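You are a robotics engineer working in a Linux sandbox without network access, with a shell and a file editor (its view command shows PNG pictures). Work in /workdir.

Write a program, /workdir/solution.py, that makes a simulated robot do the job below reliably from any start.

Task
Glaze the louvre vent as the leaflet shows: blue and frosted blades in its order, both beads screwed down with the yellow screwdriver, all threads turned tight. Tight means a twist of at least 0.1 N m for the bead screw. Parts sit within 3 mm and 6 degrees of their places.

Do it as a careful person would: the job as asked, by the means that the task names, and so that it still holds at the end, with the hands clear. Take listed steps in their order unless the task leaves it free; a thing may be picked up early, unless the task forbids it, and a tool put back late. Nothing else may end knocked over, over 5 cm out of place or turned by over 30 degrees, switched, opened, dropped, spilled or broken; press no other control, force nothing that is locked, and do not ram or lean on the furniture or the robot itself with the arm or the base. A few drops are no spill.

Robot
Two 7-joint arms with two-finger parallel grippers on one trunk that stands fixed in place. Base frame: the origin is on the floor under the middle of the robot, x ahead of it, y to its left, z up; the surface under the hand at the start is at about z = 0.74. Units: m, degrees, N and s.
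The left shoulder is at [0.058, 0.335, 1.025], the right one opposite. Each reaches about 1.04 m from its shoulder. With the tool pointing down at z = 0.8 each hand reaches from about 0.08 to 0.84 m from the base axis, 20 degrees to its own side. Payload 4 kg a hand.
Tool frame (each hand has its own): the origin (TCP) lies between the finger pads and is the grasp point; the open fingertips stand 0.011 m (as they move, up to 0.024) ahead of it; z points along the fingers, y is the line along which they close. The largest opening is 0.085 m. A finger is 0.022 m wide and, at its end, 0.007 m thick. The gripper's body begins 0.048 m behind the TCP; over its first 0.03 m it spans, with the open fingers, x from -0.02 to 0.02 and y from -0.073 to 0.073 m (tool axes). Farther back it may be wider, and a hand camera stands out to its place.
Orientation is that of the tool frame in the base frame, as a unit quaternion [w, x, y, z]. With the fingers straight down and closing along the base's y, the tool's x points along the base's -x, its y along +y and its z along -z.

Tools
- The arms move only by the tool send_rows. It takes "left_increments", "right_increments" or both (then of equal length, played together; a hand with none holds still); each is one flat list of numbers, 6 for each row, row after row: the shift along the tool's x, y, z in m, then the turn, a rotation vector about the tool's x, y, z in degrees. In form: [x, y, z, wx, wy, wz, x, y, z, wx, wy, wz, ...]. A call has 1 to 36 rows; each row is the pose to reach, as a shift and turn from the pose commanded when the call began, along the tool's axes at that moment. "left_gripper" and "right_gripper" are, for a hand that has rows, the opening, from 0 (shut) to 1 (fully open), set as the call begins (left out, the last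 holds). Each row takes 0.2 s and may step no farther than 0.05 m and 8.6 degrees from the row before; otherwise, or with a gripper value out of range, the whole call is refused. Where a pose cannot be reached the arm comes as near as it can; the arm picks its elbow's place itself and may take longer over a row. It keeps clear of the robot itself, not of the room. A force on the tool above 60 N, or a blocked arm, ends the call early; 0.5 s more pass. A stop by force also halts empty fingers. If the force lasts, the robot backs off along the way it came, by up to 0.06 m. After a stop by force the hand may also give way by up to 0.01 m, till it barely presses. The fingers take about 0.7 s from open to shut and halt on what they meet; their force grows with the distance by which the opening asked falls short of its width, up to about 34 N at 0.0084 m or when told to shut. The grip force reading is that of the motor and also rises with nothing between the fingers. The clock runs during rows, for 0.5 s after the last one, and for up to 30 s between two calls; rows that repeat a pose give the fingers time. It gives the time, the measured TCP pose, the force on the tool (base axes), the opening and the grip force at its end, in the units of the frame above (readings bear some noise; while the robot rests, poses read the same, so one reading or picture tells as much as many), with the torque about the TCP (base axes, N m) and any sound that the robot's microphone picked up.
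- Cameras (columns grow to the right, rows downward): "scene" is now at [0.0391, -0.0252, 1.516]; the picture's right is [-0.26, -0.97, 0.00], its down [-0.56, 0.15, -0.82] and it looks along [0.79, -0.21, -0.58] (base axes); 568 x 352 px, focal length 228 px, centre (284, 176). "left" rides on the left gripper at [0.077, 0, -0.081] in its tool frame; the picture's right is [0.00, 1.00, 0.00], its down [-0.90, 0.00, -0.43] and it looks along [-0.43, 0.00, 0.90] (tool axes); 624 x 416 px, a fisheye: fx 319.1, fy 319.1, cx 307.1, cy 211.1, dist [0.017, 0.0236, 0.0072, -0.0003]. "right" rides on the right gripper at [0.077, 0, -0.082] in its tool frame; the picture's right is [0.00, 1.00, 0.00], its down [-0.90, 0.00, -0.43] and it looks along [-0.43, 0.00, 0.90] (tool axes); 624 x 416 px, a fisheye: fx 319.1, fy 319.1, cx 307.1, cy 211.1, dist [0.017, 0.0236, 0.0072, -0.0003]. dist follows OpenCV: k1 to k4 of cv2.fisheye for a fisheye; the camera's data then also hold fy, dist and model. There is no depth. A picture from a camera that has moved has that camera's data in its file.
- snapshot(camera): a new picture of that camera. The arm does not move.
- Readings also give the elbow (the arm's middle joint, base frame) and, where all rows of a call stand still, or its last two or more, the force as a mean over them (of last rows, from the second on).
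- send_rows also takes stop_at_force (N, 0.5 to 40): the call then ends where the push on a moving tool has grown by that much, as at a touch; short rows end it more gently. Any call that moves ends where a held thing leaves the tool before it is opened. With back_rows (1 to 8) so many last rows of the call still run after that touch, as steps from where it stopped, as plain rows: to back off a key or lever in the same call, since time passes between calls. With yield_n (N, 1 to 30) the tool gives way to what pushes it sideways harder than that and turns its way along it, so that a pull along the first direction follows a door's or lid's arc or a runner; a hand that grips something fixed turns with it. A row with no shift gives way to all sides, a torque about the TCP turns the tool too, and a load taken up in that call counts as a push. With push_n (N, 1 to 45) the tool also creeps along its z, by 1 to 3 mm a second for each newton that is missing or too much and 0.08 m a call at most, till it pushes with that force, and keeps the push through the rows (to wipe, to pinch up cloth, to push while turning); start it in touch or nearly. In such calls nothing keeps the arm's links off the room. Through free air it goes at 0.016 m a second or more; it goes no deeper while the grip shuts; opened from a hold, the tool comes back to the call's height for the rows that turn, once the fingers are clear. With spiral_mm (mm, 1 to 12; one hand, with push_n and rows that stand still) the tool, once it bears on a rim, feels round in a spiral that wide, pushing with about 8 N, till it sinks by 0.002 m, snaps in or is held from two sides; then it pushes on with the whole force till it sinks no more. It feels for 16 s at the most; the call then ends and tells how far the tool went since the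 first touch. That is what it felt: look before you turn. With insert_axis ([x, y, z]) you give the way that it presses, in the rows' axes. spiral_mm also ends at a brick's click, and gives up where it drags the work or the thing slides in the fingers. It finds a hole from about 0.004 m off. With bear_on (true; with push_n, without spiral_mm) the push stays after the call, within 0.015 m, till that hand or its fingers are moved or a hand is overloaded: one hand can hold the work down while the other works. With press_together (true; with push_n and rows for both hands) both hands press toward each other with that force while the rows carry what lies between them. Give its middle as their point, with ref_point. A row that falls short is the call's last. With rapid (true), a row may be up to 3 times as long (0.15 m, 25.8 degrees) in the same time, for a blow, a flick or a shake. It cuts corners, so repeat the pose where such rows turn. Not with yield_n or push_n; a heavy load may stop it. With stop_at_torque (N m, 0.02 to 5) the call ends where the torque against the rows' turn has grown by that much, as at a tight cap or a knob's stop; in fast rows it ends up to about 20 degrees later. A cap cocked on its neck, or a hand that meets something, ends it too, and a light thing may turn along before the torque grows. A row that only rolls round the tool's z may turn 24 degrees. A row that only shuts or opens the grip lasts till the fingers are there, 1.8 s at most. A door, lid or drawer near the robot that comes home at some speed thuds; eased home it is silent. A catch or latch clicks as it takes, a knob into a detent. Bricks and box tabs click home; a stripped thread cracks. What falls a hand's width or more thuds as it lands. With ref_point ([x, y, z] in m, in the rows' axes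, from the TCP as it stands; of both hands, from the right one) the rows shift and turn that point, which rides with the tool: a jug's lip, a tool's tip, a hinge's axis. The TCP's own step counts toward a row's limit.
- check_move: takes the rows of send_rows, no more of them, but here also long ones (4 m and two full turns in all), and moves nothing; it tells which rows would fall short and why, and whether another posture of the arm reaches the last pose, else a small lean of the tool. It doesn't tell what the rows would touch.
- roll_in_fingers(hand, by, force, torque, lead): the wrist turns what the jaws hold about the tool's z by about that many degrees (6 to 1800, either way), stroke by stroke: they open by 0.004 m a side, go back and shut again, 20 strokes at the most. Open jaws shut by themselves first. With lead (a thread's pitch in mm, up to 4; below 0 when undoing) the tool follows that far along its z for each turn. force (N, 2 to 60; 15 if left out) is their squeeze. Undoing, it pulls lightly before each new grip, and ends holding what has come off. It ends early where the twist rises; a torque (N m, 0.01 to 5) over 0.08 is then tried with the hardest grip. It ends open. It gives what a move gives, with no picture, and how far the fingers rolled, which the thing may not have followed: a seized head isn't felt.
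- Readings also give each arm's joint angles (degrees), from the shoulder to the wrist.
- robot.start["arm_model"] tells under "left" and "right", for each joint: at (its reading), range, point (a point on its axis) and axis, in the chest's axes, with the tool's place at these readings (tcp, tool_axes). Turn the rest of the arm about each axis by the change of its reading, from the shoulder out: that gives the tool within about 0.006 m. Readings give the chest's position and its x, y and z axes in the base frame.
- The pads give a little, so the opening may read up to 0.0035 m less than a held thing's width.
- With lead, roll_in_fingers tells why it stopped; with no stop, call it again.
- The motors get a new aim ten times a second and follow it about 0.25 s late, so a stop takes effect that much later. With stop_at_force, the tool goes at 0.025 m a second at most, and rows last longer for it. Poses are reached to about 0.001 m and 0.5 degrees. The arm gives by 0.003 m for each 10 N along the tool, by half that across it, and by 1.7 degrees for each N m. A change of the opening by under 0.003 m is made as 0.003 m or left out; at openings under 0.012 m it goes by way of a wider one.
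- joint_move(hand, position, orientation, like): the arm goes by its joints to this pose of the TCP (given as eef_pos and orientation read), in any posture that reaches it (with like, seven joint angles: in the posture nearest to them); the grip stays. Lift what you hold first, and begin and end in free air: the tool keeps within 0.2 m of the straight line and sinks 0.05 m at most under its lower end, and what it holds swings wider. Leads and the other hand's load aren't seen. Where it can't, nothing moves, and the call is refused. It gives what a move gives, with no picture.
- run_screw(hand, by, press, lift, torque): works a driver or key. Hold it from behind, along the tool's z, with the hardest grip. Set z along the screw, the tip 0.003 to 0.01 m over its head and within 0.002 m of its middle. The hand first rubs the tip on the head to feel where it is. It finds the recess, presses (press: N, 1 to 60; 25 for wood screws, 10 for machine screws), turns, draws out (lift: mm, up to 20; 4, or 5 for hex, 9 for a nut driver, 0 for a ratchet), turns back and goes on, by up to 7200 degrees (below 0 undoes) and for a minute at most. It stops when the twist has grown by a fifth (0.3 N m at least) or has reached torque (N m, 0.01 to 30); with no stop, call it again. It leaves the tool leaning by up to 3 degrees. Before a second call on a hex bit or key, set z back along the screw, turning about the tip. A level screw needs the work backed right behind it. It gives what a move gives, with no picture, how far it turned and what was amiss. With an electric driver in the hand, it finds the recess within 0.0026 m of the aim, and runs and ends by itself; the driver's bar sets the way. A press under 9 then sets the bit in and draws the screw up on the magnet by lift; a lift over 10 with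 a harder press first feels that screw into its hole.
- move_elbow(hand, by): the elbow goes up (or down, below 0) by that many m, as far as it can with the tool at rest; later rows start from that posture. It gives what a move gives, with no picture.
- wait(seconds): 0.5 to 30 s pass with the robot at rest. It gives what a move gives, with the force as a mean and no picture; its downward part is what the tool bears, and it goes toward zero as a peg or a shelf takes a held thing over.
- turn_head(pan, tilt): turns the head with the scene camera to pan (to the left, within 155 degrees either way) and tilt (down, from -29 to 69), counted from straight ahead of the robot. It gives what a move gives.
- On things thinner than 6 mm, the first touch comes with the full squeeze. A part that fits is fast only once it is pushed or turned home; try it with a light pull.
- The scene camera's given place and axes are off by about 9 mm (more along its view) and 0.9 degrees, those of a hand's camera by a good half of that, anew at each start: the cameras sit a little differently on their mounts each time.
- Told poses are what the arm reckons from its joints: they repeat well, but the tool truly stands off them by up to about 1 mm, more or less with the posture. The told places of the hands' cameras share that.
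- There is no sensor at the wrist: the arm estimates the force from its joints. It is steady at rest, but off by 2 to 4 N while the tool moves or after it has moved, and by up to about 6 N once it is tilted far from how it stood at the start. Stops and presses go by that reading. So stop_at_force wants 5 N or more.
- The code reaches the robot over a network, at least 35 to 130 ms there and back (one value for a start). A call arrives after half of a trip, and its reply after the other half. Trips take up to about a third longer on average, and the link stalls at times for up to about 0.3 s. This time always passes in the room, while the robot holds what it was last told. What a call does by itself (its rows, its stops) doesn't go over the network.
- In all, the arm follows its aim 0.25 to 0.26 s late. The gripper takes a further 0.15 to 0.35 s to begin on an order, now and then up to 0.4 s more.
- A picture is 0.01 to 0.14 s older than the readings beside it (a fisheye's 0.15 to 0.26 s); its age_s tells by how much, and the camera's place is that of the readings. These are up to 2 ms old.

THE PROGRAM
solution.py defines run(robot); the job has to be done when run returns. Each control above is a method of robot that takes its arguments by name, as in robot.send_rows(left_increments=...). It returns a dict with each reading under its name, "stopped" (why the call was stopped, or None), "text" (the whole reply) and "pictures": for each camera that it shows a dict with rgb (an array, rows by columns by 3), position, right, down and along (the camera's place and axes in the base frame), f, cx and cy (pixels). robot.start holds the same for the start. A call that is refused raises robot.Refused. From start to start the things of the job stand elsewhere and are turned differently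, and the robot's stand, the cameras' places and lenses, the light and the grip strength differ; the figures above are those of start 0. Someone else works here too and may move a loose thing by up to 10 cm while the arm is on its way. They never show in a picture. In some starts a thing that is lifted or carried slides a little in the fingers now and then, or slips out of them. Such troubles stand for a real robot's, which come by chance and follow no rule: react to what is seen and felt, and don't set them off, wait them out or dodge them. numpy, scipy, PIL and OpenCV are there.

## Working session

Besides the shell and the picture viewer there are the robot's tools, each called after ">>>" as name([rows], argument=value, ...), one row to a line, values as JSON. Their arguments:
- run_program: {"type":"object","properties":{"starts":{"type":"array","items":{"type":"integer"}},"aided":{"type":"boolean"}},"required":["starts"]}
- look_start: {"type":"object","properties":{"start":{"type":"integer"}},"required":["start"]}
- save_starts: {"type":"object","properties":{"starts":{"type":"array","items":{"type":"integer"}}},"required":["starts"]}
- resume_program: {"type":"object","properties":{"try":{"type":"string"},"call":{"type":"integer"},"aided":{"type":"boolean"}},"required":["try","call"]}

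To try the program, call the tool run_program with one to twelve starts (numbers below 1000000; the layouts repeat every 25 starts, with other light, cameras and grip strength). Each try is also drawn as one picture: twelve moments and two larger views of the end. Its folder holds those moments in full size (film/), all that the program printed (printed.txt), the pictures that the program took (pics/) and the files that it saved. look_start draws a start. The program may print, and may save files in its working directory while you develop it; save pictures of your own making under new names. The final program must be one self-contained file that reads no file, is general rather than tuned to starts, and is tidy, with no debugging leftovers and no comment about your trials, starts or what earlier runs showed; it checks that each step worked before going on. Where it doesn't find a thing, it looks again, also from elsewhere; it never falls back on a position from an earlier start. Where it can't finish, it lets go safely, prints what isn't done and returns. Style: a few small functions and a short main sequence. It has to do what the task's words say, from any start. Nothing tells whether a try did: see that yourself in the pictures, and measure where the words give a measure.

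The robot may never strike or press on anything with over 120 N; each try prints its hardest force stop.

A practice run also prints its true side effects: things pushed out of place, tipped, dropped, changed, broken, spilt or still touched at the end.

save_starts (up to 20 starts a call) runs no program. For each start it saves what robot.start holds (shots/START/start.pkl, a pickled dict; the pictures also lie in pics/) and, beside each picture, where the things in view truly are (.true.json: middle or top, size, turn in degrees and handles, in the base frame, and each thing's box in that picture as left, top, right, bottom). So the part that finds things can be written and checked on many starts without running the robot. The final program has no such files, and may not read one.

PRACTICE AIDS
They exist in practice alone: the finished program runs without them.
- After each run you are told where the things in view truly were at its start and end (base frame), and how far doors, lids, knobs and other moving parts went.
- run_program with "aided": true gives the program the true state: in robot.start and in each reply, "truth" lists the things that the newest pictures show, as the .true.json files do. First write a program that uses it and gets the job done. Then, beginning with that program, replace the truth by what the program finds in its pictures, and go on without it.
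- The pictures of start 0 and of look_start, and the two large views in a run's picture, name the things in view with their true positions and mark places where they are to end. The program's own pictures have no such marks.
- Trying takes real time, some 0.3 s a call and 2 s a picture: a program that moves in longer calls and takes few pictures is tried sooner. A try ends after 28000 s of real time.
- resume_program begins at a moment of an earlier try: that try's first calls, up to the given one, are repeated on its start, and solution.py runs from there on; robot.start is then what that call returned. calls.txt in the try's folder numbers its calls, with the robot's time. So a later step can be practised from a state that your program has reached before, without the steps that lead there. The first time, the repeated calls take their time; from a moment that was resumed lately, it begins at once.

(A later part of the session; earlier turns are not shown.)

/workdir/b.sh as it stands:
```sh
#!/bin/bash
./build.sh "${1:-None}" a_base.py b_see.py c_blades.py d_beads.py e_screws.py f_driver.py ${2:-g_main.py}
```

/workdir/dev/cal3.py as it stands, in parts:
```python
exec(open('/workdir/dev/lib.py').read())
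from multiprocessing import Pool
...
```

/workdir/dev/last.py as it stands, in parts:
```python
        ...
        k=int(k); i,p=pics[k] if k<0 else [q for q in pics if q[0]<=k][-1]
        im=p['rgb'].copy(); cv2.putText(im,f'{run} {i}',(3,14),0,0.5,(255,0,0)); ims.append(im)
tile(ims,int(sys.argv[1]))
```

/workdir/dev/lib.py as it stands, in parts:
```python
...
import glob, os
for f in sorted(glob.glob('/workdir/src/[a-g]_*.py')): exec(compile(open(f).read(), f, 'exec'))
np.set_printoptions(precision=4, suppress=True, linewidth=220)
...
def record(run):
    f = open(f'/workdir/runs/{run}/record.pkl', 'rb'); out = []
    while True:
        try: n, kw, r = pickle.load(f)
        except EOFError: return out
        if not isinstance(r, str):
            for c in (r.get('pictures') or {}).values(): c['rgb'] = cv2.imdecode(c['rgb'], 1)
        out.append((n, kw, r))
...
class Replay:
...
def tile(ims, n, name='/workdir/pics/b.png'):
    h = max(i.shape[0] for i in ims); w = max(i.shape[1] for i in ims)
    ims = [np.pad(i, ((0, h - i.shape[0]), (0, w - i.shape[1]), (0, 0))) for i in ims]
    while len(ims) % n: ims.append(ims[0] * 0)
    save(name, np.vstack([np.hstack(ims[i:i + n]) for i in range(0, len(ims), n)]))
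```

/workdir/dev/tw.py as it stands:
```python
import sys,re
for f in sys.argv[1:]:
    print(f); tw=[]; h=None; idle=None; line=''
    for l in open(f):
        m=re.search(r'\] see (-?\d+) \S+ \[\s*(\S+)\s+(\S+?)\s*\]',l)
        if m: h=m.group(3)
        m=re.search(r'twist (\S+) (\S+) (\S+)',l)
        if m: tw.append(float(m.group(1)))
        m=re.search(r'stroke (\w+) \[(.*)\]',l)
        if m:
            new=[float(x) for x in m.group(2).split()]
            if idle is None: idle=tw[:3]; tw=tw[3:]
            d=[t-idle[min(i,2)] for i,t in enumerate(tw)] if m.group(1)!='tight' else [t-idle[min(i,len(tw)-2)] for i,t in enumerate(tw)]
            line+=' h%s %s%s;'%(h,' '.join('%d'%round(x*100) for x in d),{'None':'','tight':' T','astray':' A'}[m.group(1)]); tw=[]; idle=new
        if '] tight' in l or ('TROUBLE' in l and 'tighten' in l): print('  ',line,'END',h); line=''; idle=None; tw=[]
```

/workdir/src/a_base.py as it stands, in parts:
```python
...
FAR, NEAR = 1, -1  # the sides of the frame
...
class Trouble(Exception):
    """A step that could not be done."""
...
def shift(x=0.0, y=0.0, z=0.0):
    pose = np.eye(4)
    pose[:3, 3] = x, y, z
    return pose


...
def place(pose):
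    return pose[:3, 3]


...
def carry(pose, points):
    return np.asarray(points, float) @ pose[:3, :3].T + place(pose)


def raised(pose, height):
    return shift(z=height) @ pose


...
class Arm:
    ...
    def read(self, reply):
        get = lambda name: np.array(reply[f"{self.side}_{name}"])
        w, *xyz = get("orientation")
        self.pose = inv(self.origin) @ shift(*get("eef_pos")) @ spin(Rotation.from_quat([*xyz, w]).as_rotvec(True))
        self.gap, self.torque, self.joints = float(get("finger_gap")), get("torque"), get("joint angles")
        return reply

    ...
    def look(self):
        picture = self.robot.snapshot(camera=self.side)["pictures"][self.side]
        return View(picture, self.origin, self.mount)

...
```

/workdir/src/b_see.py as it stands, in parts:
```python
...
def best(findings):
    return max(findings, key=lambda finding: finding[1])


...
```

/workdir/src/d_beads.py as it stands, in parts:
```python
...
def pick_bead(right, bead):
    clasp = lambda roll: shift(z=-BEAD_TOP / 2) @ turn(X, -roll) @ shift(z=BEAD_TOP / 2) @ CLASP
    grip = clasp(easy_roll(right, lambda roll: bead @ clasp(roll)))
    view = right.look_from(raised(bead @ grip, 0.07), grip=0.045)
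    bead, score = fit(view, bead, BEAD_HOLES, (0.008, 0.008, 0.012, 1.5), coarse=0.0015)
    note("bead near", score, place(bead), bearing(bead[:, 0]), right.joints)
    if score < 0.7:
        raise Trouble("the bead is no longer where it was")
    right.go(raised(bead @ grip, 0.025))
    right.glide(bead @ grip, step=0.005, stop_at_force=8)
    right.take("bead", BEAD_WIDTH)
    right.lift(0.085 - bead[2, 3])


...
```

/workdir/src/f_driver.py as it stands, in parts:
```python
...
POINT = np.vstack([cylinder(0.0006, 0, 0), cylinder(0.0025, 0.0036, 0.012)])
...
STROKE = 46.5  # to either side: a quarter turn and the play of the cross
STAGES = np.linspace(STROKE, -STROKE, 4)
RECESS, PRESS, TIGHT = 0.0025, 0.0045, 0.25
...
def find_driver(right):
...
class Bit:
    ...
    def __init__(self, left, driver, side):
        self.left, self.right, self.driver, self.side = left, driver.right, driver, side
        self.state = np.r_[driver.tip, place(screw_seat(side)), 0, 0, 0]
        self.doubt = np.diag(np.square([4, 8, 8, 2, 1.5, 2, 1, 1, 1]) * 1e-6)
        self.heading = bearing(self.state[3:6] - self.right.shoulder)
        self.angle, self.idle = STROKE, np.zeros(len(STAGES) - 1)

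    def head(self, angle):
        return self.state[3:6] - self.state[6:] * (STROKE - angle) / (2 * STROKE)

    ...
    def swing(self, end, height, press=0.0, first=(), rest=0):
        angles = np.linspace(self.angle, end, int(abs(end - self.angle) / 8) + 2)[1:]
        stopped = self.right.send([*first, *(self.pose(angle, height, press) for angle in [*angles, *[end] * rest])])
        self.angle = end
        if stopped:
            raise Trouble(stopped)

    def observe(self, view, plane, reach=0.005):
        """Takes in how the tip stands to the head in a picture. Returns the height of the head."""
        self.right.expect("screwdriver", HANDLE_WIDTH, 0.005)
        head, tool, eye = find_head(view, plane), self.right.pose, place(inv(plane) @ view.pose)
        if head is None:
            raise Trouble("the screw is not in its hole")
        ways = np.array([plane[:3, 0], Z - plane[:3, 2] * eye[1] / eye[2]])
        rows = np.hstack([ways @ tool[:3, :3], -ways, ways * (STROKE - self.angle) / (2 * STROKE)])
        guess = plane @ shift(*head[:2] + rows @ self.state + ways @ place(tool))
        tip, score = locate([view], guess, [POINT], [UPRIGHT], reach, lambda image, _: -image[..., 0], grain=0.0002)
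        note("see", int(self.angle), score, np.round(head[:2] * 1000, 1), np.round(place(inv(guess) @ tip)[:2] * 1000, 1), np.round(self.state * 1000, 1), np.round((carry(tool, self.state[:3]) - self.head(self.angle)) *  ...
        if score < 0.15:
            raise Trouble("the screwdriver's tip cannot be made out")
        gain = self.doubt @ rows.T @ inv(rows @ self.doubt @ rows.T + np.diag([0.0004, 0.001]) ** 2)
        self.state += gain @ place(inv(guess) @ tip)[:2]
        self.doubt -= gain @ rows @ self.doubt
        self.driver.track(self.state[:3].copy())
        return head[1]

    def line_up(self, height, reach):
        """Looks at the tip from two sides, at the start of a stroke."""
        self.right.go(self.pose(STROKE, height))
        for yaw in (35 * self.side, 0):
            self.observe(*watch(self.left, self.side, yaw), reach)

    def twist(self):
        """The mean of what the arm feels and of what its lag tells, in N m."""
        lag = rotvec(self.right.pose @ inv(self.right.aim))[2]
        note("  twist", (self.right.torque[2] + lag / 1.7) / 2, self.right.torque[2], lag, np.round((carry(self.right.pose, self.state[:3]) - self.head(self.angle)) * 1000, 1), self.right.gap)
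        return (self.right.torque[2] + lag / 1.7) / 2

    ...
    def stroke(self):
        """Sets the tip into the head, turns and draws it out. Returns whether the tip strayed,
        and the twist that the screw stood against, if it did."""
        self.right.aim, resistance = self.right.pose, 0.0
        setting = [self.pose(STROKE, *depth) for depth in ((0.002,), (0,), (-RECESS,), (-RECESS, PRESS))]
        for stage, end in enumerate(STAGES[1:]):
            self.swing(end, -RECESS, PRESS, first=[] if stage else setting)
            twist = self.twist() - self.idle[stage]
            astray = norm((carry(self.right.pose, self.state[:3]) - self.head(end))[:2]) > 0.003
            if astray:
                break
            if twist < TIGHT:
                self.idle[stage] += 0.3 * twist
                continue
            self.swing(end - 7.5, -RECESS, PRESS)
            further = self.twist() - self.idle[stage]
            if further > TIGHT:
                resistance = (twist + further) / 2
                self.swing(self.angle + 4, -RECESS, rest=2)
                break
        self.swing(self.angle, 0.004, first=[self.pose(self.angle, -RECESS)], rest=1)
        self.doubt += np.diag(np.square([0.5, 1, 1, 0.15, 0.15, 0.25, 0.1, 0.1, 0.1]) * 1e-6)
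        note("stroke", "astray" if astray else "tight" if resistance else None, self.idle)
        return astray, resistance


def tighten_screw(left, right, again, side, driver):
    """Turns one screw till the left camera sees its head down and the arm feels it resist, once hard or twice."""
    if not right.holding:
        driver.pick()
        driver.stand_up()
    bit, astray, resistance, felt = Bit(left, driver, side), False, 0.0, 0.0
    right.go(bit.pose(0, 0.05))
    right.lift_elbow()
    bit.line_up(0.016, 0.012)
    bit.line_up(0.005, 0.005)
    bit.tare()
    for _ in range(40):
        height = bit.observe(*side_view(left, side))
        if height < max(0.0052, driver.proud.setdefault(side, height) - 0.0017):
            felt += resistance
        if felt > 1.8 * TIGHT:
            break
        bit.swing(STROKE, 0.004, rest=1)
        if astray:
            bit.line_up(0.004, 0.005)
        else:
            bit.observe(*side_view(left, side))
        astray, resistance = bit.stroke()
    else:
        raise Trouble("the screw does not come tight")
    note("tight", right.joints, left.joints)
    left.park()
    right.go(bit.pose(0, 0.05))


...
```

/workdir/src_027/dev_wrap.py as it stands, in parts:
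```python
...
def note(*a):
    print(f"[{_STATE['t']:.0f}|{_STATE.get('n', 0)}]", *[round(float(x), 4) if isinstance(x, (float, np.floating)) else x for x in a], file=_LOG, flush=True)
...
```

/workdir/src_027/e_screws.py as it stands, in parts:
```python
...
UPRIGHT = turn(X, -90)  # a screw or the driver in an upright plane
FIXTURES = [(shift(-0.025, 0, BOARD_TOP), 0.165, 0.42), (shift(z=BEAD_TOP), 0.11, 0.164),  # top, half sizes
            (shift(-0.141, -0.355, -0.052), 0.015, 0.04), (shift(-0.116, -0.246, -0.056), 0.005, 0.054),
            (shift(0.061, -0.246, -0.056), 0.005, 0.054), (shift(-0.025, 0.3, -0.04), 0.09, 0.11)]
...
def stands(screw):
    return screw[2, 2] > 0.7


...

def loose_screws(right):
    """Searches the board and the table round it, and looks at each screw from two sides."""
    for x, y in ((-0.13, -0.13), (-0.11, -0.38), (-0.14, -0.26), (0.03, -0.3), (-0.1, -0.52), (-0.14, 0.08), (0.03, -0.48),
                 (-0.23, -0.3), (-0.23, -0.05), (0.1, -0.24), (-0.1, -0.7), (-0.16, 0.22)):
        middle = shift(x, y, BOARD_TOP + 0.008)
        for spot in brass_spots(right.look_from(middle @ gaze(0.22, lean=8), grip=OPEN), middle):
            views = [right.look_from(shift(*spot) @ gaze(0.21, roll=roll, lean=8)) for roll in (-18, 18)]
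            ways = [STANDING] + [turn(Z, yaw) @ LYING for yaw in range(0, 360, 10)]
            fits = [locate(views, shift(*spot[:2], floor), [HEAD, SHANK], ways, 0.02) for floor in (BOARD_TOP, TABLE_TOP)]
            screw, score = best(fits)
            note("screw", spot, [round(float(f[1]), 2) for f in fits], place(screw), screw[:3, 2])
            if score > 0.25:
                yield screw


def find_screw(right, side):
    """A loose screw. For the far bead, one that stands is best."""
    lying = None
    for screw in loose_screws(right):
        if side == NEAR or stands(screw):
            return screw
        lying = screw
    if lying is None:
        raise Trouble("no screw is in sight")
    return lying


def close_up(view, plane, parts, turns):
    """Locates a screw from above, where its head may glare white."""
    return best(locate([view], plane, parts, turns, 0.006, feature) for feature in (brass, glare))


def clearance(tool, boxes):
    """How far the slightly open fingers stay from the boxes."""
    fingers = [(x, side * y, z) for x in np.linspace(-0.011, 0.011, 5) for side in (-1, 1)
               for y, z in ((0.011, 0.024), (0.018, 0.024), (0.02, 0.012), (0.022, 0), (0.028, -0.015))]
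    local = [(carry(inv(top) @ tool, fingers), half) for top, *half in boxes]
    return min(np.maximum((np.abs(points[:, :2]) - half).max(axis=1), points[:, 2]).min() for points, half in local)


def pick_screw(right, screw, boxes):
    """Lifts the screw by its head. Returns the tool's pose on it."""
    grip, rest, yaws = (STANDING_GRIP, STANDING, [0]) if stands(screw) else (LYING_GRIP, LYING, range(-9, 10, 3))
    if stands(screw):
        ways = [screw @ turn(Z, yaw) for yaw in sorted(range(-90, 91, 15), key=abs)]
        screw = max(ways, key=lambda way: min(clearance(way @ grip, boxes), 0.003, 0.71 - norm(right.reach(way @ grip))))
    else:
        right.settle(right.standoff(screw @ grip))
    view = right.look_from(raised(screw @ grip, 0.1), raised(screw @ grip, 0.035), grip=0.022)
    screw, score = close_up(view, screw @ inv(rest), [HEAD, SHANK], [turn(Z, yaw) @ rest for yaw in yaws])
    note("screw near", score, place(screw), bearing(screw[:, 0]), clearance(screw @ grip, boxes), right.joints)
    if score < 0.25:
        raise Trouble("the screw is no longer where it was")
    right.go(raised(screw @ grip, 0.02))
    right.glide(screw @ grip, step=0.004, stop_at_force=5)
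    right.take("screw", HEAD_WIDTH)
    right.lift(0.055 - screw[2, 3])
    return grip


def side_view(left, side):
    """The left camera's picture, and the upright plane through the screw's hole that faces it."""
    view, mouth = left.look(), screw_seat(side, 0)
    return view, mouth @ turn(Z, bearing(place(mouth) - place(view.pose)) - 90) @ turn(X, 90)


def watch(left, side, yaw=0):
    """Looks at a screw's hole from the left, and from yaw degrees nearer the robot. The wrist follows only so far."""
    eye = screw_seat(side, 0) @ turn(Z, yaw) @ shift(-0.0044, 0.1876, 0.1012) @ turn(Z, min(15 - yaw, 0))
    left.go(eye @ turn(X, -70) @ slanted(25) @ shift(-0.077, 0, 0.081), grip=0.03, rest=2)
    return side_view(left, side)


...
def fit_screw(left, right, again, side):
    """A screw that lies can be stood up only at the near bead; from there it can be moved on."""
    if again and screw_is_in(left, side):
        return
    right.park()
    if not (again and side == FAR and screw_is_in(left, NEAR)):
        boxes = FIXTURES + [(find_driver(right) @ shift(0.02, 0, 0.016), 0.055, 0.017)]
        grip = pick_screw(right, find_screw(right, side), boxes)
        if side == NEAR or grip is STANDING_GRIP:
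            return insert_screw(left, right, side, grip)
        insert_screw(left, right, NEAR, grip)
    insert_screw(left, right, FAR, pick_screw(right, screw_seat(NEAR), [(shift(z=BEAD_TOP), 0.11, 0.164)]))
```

View /workdir/pics/b.png

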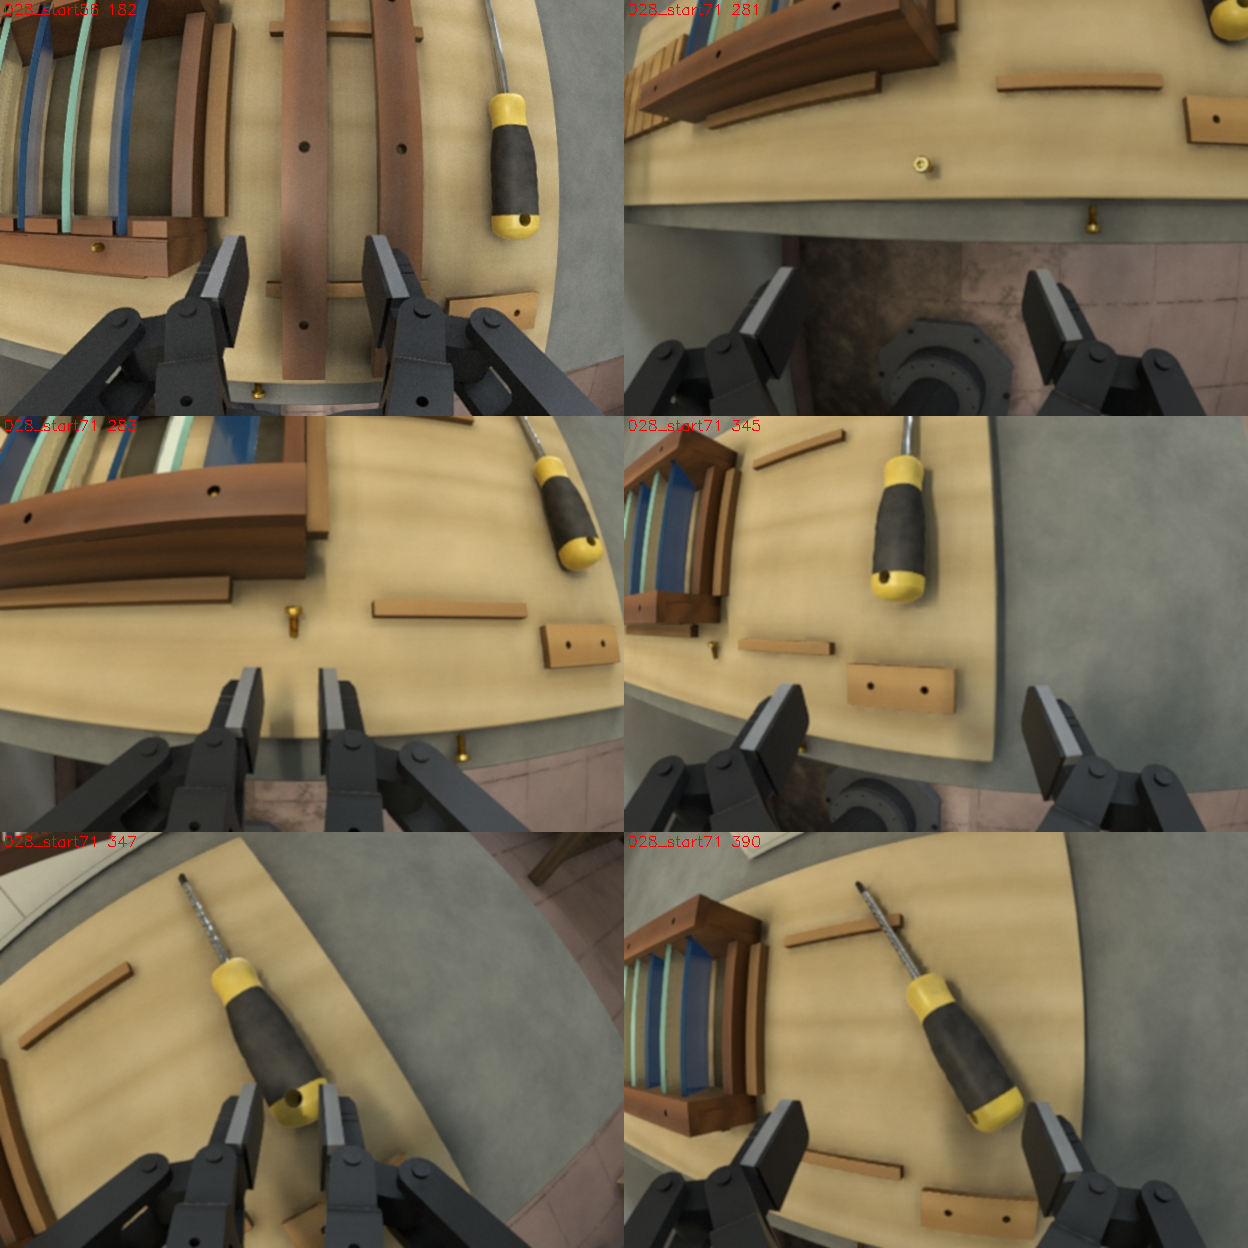

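```bash
cd /workdir; echo bead near; grep -h "bead near" runs/02[1278]*/notes.txt | awk '{printf "%.2f\n",$4}' | sort -n | tr '\n' ' '; echo; echo screws; grep -h -E "\] screw \[" runs/02[1278]*/notes.txt | python -c "
import sys,re
v=sorted(max(map(float,re.search(r'\[(\S+), (\S+)\]',l).groups())) for l in sys.stdin); print([x for x in v if x>0.14])"; echo near; grep -h "screw near" runs/02[1278]*/notes.txt | awk '{printf "%.2f\n",$4}' | sort -n | tr '\n' ' '; echo; for n in 73 58 67 66; do echo == $n; grep -B9 "tip cannot" runs/028_start$n/notes.txt | cut -c1-190; done; python dev/tw.py runs/028_start{73,58,67,66}/notes.txt
```

```text
bead near
0.64 0.65 0.65 0.66 0.66 0.66 0.69 0.79 0.89 0.97 0.98 0.98 0.99 0.99 0.99 0.99 0.99 0.99 0.99 0.99 0.99 0.99 0.99 0.99 0.99 0.99 0.99 0.99 0.99 0.99 0.99 0.99 0.99 0.99 0.99 0.99 0.99 0.99 0.99 0.99 0.99 0.99 0.99 0.99 0.99 0.99 0.99 0.99 0.99 0.99 0.99 0.99 0.99 0.99 0.99 0.99 0.99 0.99 0.99 1.00 1.00 1.00 1.00 1.00 1.00 1.00 1.00 1.00 1.00 1.00 1.00 1.00 1.00 1.00 1.00 1.00 1.00 1.00 1.00 1.00 1.00 1.00 1.00 1.00 1.00 
screws
[0.16, 0.17, 0.2, 0.21, 0.22, 0.23, 0.23, 0.23, 0.23, 0.24, 0.25, 0.26, 0.26, 0.27, 0.27, 0.27, 0.3, 0.37, 0.38, 0.39, 0.4, 0.4, 0.4, 0.41, 0.41, 0.42, 0.42, 0.42, 0.43, 0.43, 0.43, 0.43, 0.43, 0.44, 0.44, 0.44, 0.45, 0.45, 0.45, 0.45, 0.46, 0.46, 0.46, 0.46, 0.47, 0.47, 0.47, 0.48, 0.48, 0.48, 0.48, 0.48, 0.48, 0.48, 0.49, 0.49, 0.5, 0.51, 0.51, 0.51, 0.52, 0.52, 0.52, 0.53, 0.53, 0.54, 0.54, 0.55, 0.55, 0.55, 0.56, 0.56, 0.57, 0.58, 0.59, 0.6, 0.6, 0.61, 0.61, 0.62, 0.62, 0.63, 0.64, 0.65, 0.65, 0.65, 0.65, 0.66, 0.66, 0.67, 0.67, 0.67, 0.67, 0.68, 0.68, 0.68, 0.68, 0.68, 0.68, 0.69, 0.69, 0.7, 0.7, 0.7, 0.7, 0.71, 0.71, 0.72, 0.72, 0.73, 0.73, 0.73, 0.74]
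near
0.05 0.08 0.08 0.09 0.10 0.12 0.13 0.14 0.19 0.22 0.25 0.30 0.45 0.46 0.46 0.46 0.47 0.49 0.49 0.50 0.50 0.51 0.51 0.52 0.52 0.53 0.54 0.55 0.57 0.58 0.59 0.67 0.70 0.70 0.70 0.70 0.70 0.71 0.72 0.72 0.73 0.73 0.73 0.74 0.74 0.74 0.74 0.75 0.75 0.75 0.75 0.76 0.76 0.76 0.76 0.77 0.77 0.77 0.77 0.78 0.78 0.78 0.78 0.79 0.79 0.79 0.79 0.79 0.80 0.80 0.80 0.80 0.80 0.81 0.81 0.82 0.85 
== 73
[844|550]   twist -0.0992 0.05 -0.4224 [ 0.1 -0.8 -2.4] 0.032
[846|551] stroke None [-0.0818  0.1403  0.0466]
[846|552] see -46 0.6657 [-1.   7.4] [ 1.2 -0.6] [-154.8   -4.2   29.4  -82.4    0.5   18.     0.2   -0.     0.1] [ 0.3 -0.2  3.3]
[849|554] see 46 0.7432 [-1.   7.2] [-5.   0.6] [-155.    -4.    28.6  -82.2    0.5   18.1    0.2    0.    -0.1] [-1.  -1.   2.9]
[852|555]   twist -0.076 -0.08 -0.1223 [-0.1 -0.4 -6.4] 0.0317
[854|556]   twist 0.1664 0.32 0.0219 [-0.3 -0.6 -6.8] 0.0317
[855|557]   twist -0.0311 0.04 -0.1737 [-1.3  0.7 -7.5] 0.0317
[856|558] stroke None [-0.08    0.1482  0.0233]
[856|559] see -46 0.0678 [-0.8  7.2] [ 0.2 -5. ] [-154.9   -0.3   29.2  -82.7    0.    18.3    0.1    0.1   -0.2] [ 0.6 -0.1  4.7]
[856|559] TROUBLE tightening the near screw the screwdriver's tip cannot be made out
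== 58
[752|472] stroke None [0.0246 0.235  0.216 ]
[752|473] see -46 0.6739 [-0.4  3.8] [-1.   1.2] [-159.8   -4.2   25.5   81.     0.3   15.9    0.3   -0.     0.1] [0.9 0.1 3.9]
[756|475] see 46 0.568 [-0.4  3.6] [-0.   1.2] [-159.5   -4.2   26.4   81.     0.3   15.9    0.3   -0.1    0.1] [0.  0.7 4. ]
[758|476]   twist 0.1246 0.12 0.2198 [ 1.5  0.7 -1.6] 0.032
[760|477]   twist 0.3711 0.57 0.2928 [-1.   0.6 -4.1] 0.032
[762|478]   twist 0.671 0.88 0.7853 [-3.4  0.8 -4.3] 0.0325
[763|479] stroke astray [0.0546 0.2758 0.216 ]
[763|480] see -46 0.75 [-0.6  3.6] [-3.2  2.6] [-159.3   -4.2   26.2   80.9    0.3   15.8    0.3   -0.     0.1] [-3.4  1.  -4. ]
[769|484] see 46 0.0612 [-0.6  4.6] [1.6 5. ] [-158.2   -4.3   29.    80.9    0.3   15.9    0.4   -0.1    0.2] [0.5 1.1 4.5]
[769|484] TROUBLE tightening the far screw the screwdriver's tip cannot be made out
== 67
[781|494]   twist -0.0583 -0.04 -0.1302 [ 0.8  0.2 -2.8] 0.0319
[782|495] stroke None [ 0.0201 -0.1243 -0.009 ]
[782|496] see -46 0.8361 [-0.2  6.2] [0.4 1.2] [-164.1   -1.8   34.8  -81.7    1.1   18.2    0.2   -0.3    0.5] [0.2 0.3 4. ]
[787|498] see 46 0.6758 [-0.4  6.2] [-1.4 -0.8] [-164.    -1.3   34.7  -81.6    1.2   18.2    0.2   -0.3    0.6] [ 0.7 -0.3  4.2]
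[789|499]   twist -0.028 0.16 -0.3673 [-1.3  0.1 -6.7] 0.0317
[791|500]   twist -0.0624 0.1 -0.3821 [-1.4 -1.5 -6.4] 0.0317
[793|501]   twist -0.1788 -0.1 -0.438 [-2.6  0.1 -6.6] 0.0317
[794|502] stroke None [ 0.0057 -0.1057 -0.0599]
[794|503] see -46 0.0854 [-0.2  6.2] [-1. -5.] [-164.3   -0.2   35.   -81.6    1.1   18.2    0.2   -0.3    0.6] [-0.7  0.1  4.6]
[794|503] TROUBLE tightening the near screw the screwdriver's tip cannot be made out
== 66
[830|515] stroke astray [0.0176 0.0456 0.0644]
[830|516] see -46 0.7261 [-0.8  4.2] [-3.6  2.6] [-155.6    0.3   44.8   81.9   -1.    15.9    0.    -0.1    0.1] [-1.2  0.3  4.2]
[836|520] see 46 0.2525 [-0.6  4.6] [-5.   3.8] [-154.4   -0.4   47.6   81.8   -0.9   16.     0.1   -0.1    0.3] [0.1 0.3 3.3]
[838|522] see 46 0.5239 [-0.4  4.6] [ 1.2 -0.6] [-153.2    3.5   49.3   81.7   -1.4   16.5   -0.    -0.     0. ] [4.5 1.4 3.5]
[840|523]   twist -0.1192 -0.27 0.0538 [ 1.5 -1.1 -3.4] 0.0316
[842|524]   twist 0.0342 -0.01 0.1334 [-0.2  0.4 -3.3] 0.0316
[843|525]   twist 0.1411 0.13 0.2589 [-2.1  5.7 -7.1] 0.0316
[844|526] stroke astray [-0.0234  0.0422  0.0644]
[844|527] see -46 0.0638 [-0.6  4.2] [ 1.8 -4. ] [-153.1    2.8   49.4   81.9   -1.6   16.4   -0.1   -0.    -0. ] [-0.4 -1.   3.3]
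[844|527] TROUBLE tightening the far screw the screwdriver's tip cannot be made out
runs/028_start73/notes.txt
    h7.4 -5 19 3; h7.2 2 7 -1; h7. -18 -1 -10; h6.8 -4 24 5; h7.2 -6 10 -2; h7. 2 6 6; h7. -23 -17 -17; h6.8 11 -7 13; h6.6 -7 A; h7. 10 0 8; h6.6 3 -10 -15; h6.4 -6 -1 -12; h6.2 5 1 9; h6. -13 1 2; h5.8 8 10 18; h5.6 -1 8 -9; h5.2 14 8 5; h5.2 9 -12 11; h5.4 15 41 26 T; h5. -6 A; h6. -3 69 78 T; END 5.
    h7.8 -11 -34 A; h7.6 2 -12 0; h7.6 -20 -6 -17; h7.6 -2 A; h7.2 -14 -26 -21; h7.2 1 3 -8; END 7.2
    h7.4 -20 -8 -7; h7. -15 4 -4; h7. -4 -1 -18; h6.8 -3 -4 -11; h6.4 -13 A; h7. -1 -3 -8; h6.8 -2 -3 3; h6.6 4 -7 -3; h6.6 -3 26 10 6; h6.2 6 0 -4; h6.2 -20 A; h5.8 -14 9 -10; h5.6 11 8 -12; h5.4 -6 2 3; h5.2 8 -6 -8; h5.2 1 14 11; h4.8 -2 -12 6; h5. 16 49 67 T; END 4.8
runs/028_start58/notes.txt
    h6.2 -10 -10 -2; h6. -4 A; h6.2 -4 -13 -8; h5.8 0 4 17; h5.6 21 -4 -5; h5.6 -17 -20 -4; h5.4 3 11 4; h5.4 2 20 16; h5.2 -2 -6 9; h5.2 0 -15 -9; h4.8 -10 -6 -8; h5. -1 -5 -7; h4.4 9 -6 22; h4.6 -16 3 -17; h4.4 6 2 -2; h4. 4 16 3; h3.8 -7 -9 -14; h3.6 10 14 46 A; END 4.6
    END 4.6
    h3.6 8 13 56 57 T; END 4.
    h7.4 5 10 6; h7.4 10 1 29 7; h7. -7 -15 3; h6.4 11 -5 -2; h6.4 3 5 15; h6.6 -12 6 15; h6.2 4 7 7; h6. -7 -10 -6; h5.8 -10 -5 -11; h5.8 5 2 -5; h5.6 13 A; h5.2 -2 -1 10; h5.2 10 -6 -5; h5. -2 -2 6; h5. -5 -19 8; h4.6 -17 -26 1; h4.2 -7 11 -13; h4. 1 15 8; h4. -4 6 39 53 T; END 4.
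runs/028_start67/notes.txt
    h5.2 9 5 0; h4.8 8 -3 6; h4.8 0 -16 -3; h4.8 -6 5 -18; h4.6 -10 -14 -9; h4.6 0 6 12; h4.4 16 6 7; h4.2 2 10 7; h3.8 4 -3 4; h3.8 -1 1 9; h3.8 -7 -10 -7; h3.6 3 0 2; h3.6 -15 9 5; h3.4 -1 0 7; h3. -6 3 -3 A; h3. -6 8 -7; h2.2 14 12 49 A; h2.4 78 84 T; END 3.
    h6.8 10 28 0 4; h6.4 16 13 -7; h6.2 -5 6 -17; END 6.2
    h6. 7 -19 8; h5.6 9 -5 -8; h5.8 -7 -17 3; h5.4 -1 -1 -2; h5.4 18 -1 1; h5.4 -4 -2 -15; h5. 23 13 15; h4.6 -15 A; h5. 9 7 8; h4.6 -18 -4 -14; h4.2 -13 -2 -22; h4.4 -12 -4 -8; h3.8 30 9 8 18; h3.8 -1 -2 -6; h3.6 0 9 3; h3.6 42 49 T; END 3.6
runs/028_start66/notes.txt
    h6.8 18 7 16; h6.8 -9 -2 -26 A; h6.8 12 A; h7. 25 1 -4; h6.6 3 16 -3; h6. 8 3 15; h5.8 2 14 -8; h6. 7 7 -18; h5.8 -9 -1 -3; h5.8 5 -1 -13; h5.8 -15 5 7; h5.8 7 18 3 A; h5.8 -12 2 -3 A; h5.4 -17 -9 -5; h5. 8 -7 19; h4.8 -1 -8 0; h4.6 -2 -2 -1; h4.4 12 -4 2 A; h5.4 0 4 10 A; h4.4 1 5 -10 A; h4.6 -14 -1 8 A; END 4.2
    h3.8 -6 -12 11 A; h4.2 81 74 T; END 4.4
    h6.6 -1 -4 13; h6.8 2 -15 17; h6.2 13 10 14; h6. 9 24 3; h5.8 -16 -8 3; h5.8 14 -16 16; h5.6 -4 4 -10; h5.6 -17 13 8; h5.2 12 12 7; h5. 5 A; h5.2 -2 0 0; h5.4 4 15 -9; h5. 11 -1 8; h4.6 -3 2 -2; h4.8 0 -15 -8; h4.4 18 3 4; h4.4 -17 -11 -20; h3.8 10 15 42 62 T; END 4.2
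```

```bash
cd /workdir; cat > dev/crop.py <<'EOF'
exec(open('/workdir/dev/lib.py').read())
ims=[]
for a in sys.argv[2:]:
    run,idx=a.split(':'); rec=record(run); pics=[(i,p) for i,x in enumerate(rec) if not isinstance(x[2],str) and x[0]=='snapshot' for p in x[2]['pictures'].values()]
    for k in idx.split(','):
        k=int(k); i,p=[q for q in pics if q[0]<=k][-1]
        im=cv2.resize(p['rgb'][130:290,230:390],None,fx=2,fy=2,interpolation=cv2.INTER_CUBIC); cv2.putText(im,f'{run} {i}',(3,14),0,0.5,(255,0,0)); ims.append(im)
tile(ims,int(sys.argv[1]))
EOF
python dev/crop.py 4 028_start73:552,554,559 028_start58:475,480,484 028_start67:496,498,503 028_start66:516,522,527
```

```text
(no output)
```

View /workdir/pics/b.png

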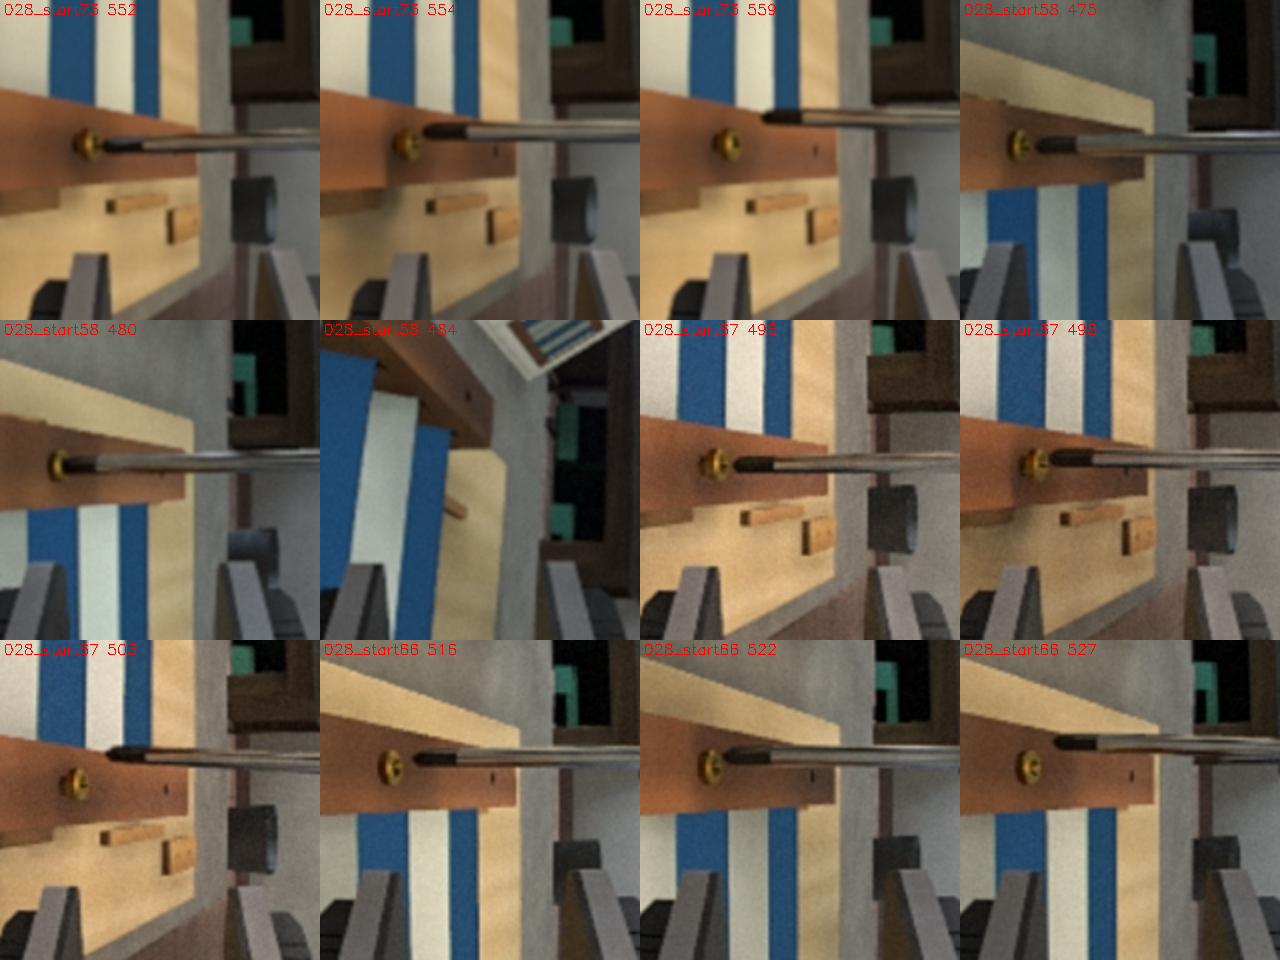

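```bash
cd /workdir; cp -r src src_028; python - <<'EOF'
def edit(p,*pairs):
    s=open(p).read()
    for a,b in pairs:
        assert s.count(a)==1,(p,a,s.count(a)); s=s.replace(a,b)
    open(p,'w').write(s)
edit('src/d_beads.py',("raised(bead @ grip, 0.07), grip=0.045","raised(bead @ grip, 0.085), grip=0.045"),
('''    if score < 0.7:
        raise Trouble("the bead is no longer''','''    if score < 0.6:
        raise Trouble("the bead is no longer'''))
s=open('src/e_screws.py').read()
edit('src/e_screws.py',
('''def loose_screws(right):
    """Searches the board and the table round it, and looks at each screw from two sides."""
''','''def distance(points, box):
    top, *half = box
    local = carry(inv(top), points)
    return np.maximum((np.abs(local[:, :2]) - half).max(axis=1), local[:, 2]).min()


def loose_screws(right, handle):
    """Searches the board and the table round it, and looks at each screw from two sides.
    Yellow on the screwdriver's handle is no screw."""
'''),
('''            if score > 0.25:
                yield screw
''','''            if score > 0.32 and distance([place(screw)], handle) > 0:
                yield screw
'''),
(s[s.index('def find_screw'):s.index('def close_up')],'''def find_screw(right, side, handle):
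    """A loose screw. For the far bead, one that stands is best."""
    lying = None
    for screw in loose_screws(right, handle):
        if side == NEAR or stands(screw) or lying is not None and norm(place(screw) - place(lying)) > 0.008:
            return screw
        lying = screw
    if lying is None:
        raise Trouble("no screw is in sight")
    return lying


'''),
('''    local = [(carry(inv(top) @ tool, fingers), half) for top, *half in boxes]
    return min(np.maximum((np.abs(points[:, :2]) - half).max(axis=1), points[:, 2]).min() for points, half in local)
''','''    return min(distance(carry(tool, fingers), box) for box in boxes)
'''),
('''    if score < 0.25:
        raise Trouble("the screw is no longer''','''    if score < 0.33:
        raise Trouble("the screw is no longer'''),
('''        boxes = FIXTURES + [(find_driver(right) @ shift(0.02, 0, 0.016), 0.055, 0.017)]
        grip = pick_screw(right, find_screw(right, side), boxes)
''','''        handle = find_driver(right) @ shift(0.02, 0, 0.016), 0.055, 0.017
        grip = pick_screw(right, find_screw(right, side, handle), FIXTURES + [handle])
'''))
s=open('src/f_driver.py').read()
edit('src/f_driver.py',
("self.angle, self.idle = STROKE, np.zeros(len(STAGES) - 1)","self.angle, self.idle, self.lost = STROKE, np.zeros(len(STAGES) - 1), True"),
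("def observe(self, view, plane, reach=0.005):","def observe(self, view, plane):"),
("[UPRIGHT], reach, lambda","[UPRIGHT], 0.013, lambda"),
('''        gain = self.doubt''','''        miss = place(inv(guess) @ tip)[:2]
        if norm(miss) > 0.003 and not self.lost:  # the handle has slid in the jaws
            self.doubt[:3, :3] += np.diag(np.square([2, 4, 4]) * 1e-6)
            self.lost = True
        gain = self.doubt'''),
("self.state += gain @ place(inv(guess) @ tip)[:2]","self.state += gain @ miss"),
("def line_up(self, height, reach):","def line_up(self, height):"),
('''            self.observe(*watch(self.left, self.side, yaw), reach)
''','''            self.observe(*watch(self.left, self.side, yaw))
        self.lost = False
'''),
(s[s.index('            astray = norm('):s.index('        self.swing(self.angle, 0.004, first')],
'''            off = carry(self.right.pose, self.state[:3]) - self.head(end)
            astray = norm(off[:2]) > 0.003 or off[2] < -0.006
            if twist > TIGHT:
                self.swing(end - 7.5, -RECESS, PRESS)
                further = self.twist() - self.idle[stage]
                if further > TIGHT:
                    resistance = (twist + further) / 2
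                    self.swing(self.angle + 4, -RECESS, rest=2)
            elif not astray:
                self.idle[stage] += 0.3 * twist
            if astray or resistance:
                break
'''),
('''note("stroke", "astray" if astray else "tight" if resistance else None, self.idle)''','''note("stroke", "tight" if resistance else "astray" if astray else None, self.idle)'''),
('''    bit.line_up(0.016, 0.012)
    bit.line_up(0.005, 0.005)
''','''    bit.line_up(0.016)
    bit.line_up(0.005)
'''),
('''        if astray:
            bit.line_up(0.004, 0.005)
        else:
            bit.observe(*side_view(left, side))
''','''        bit.observe(*side_view(left, side))
        if astray or bit.lost:
            bit.line_up(0.004)
'''))
EOF
grep -B4 -A6 "does not hold" runs/028_start51/notes.txt | cut -c1-200
grep -h " twist " runs/02[78]*/notes.txt | python -c "
import sys,re,numpy as np
z=np.array([float(re.search(r'\[([^\[]*)\] \S+$',l).group(1).split()[2]) for l in sys.stdin]); h,e=np.histogram(z,np.arange(-9,1,.5)); print(dict(zip(e,h)))" | sed 's/np.float64//g; s/np.int64//g'
grep -h "] see " runs/02[78]*/notes.txt | python -c "
import sys,re,numpy as np
z=np.array([np.hypot(*map(float,re.findall(r'\[([^\[\]]*)\]',l)[2].split())) for l in sys.stdin]); h,e=np.histogram(z,np.arange(0,9,.5)); print(dict(zip(e,h)))" | sed 's/np.float64//g; s/np.int64//g'
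```

```text
[382|236] screw [ 0.0155 -0.3508 -0.056 ] [0.26, 0.24] [ 0.0013 -0.3685 -0.046 ] [0. 0. 1.]
[387|238] screw near 0.5704 [ 0.0015 -0.367  -0.046 ] -90.0 -0.0118 [  18.3   69.4    2.8   39.5   33.4   84.6 -114.6]
[389|240] STOP stopped in row 3 (right hand): the force on the tool changed by as much as was asked; the commanded pose now l
[390|241] GAP 0.0
[390|241] TROUBLE far screw the right hand does not hold the screw
[404|247] head 0.0197 [0.006  0.0072 0.    ]
[404|247] screw in None
[412|253] head 0.007 [-0.006   0.0044  0.    ]
[412|253] screw in None
[419|257] driver 0.6789 [-0.047 -0.36  -0.049] 0.0
[426|263] screw [-0.1981 -0.3263 -0.056 ] [0.31, 0.73] [-0.2096 -0.3438 -0.073 ] [-0.9781  0.      0.2079]
{(-9.0): (0), (-8.5): (0), (-8.0): (0), (-7.5): (3), (-7.0): (6), (-6.5): (6), (-6.0): (6), (-5.5): (9), (-5.0): (6), (-4.5): (40), (-4.0): (213), (-3.5): (455), (-3.0): (627), (-2.5): (490), (-2.0): (256), (-1.5): (77), (-1.0): (47), (-0.5): (41), (0.0): (20)}
{(0.0): (371), (0.5): (529), (1.0): (564), (1.5): (214), (2.0): (103), (2.5): (43), (3.0): (25), (3.5): (21), (4.0): (17), (4.5): (9), (5.0): (14), (5.5): (5), (6.0): (5), (6.5): (2), (7.0): (3), (7.5): (0), (8.0): (0)}
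```

```bash
cd /workdir; cat > dev/wide.py <<'EOF'
src=open('/workdir/dev/lib.py').read().replace("/workdir/src/","/workdir/src_028/"); exec(src)
cv2.setNumThreads(1)
def note(*a): pass
_locate=locate; OUT=[]
def locate(views,plane,parts,turns,reach,*a,**k):
    r=_locate(views,plane,parts,turns,reach,*a,**k)
    if parts[0] is POINT:
        w=_locate(views,plane,parts,turns,0.013,*a,**k); OUT.append(r[1])
        if norm(place(w[0])-place(r[0]))>0.0005: print(name,rob.n,'narrow %.2f'%r[1],np.round(place(inv(plane)@r[0])[:2]*1000,1),'wide %.2f'%w[1],np.round(place(inv(plane)@w[0])[:2]*1000,1),flush=True)
    return r
for name in sys.argv[1:]:
    rob=Replay(name); OUT.clear()
    try: run(rob)
    except Done as e: print('done',e)
    print(name,len(OUT),np.round(np.percentile(OUT,[0,5,50]),2),flush=True)
EOF
export OMP_NUM_THREADS=1; (python dev/wide.py 028_start73 028_start58 028_start74 028_start50 > /tmp/w1.txt 2>&1 &); timeout 560 python dev/wide.py 028_start67 028_start66 028_start70 028_start63 > /tmp/w2.txt 2>&1; cat /tmp/w1.txt /tmp/w2.txt | cut -c1-150
```

```text
blade 2: stopped in row 5 (left hand): the held thing left the tool; the comman
028_start73 468 narrow 0.64 [-2.6  5. ] wide 0.68 [-2.6  6.6]
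028_start73 476 narrow 0.30 [-5.  4.] wide 0.81 [-7.   3.2]
028_start73 559 narrow 0.07 [ 0.2 -5. ] wide 0.82 [-8.2  5.6]
tightening the near screw: the screwdriver's tip cannot be made out
028_start73 111 [0.07 0.53 0.67]
near bead: stopped in row 6 (right hand): the held thing left the tool; the comma
028_start58 484 narrow 0.06 [1.6 5. ] wide 0.92 [-7.6  5.2]
tightening the far screw: the screwdriver's tip cannot be made out
tightening the far screw: stopped in row 4 (right hand): the held thing left the tool; the comma
028_start58 94 [0.06 0.53 0.68]
028_start74 96 [0.52 0.56 0.77]
blade 3: stopped in row 5 (left hand): the held thing left the tool; the comman
028_start67 503 narrow 0.09 [-1. -5.] wide 0.85 [-10.6   5. ]
tightening the near screw: the screwdriver's tip cannot be made out
028_start67 92 [0.09 0.53 0.69]
blade 3: stopped in row 5 (left hand): the held thing left the tool; the comman
blade 5: stopped in row 5 (left hand): the held thing left the tool; the comman
028_start66 416 narrow 0.35 [-5.  5.] wide 0.95 [-7.   5.2]
028_start66 520 narrow 0.25 [-5.   3.8] wide 0.88 [-7.   1.8]
028_start66 527 narrow 0.06 [ 1.8 -4. ] wide 0.93 [-8.   3.4]
tightening the far screw: the screwdriver's tip cannot be made out
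028_start66 106 [0.06 0.54 0.72]
near bead: stopped in row 4 (right hand): the held thing left the tool; the comma
028_start70 84 [0.57 0.62 0.8 ]
028_start63 88 [0.56 0.58 0.72]
```

```bash
cd /workdir; python - <<'EOF'
p='src/f_driver.py'; s=open(p).read()
a='''        if score < 0.15:
            raise Trouble("the screwdriver's tip'''
assert a in s
open(p,'w').write(s.replace(a,a.replace('0.15','0.25')))
EOF
./b.sh; python -m pyflakes solution.py 2>&1 | head
```

```text
python3.13: No module named pyflakes
```

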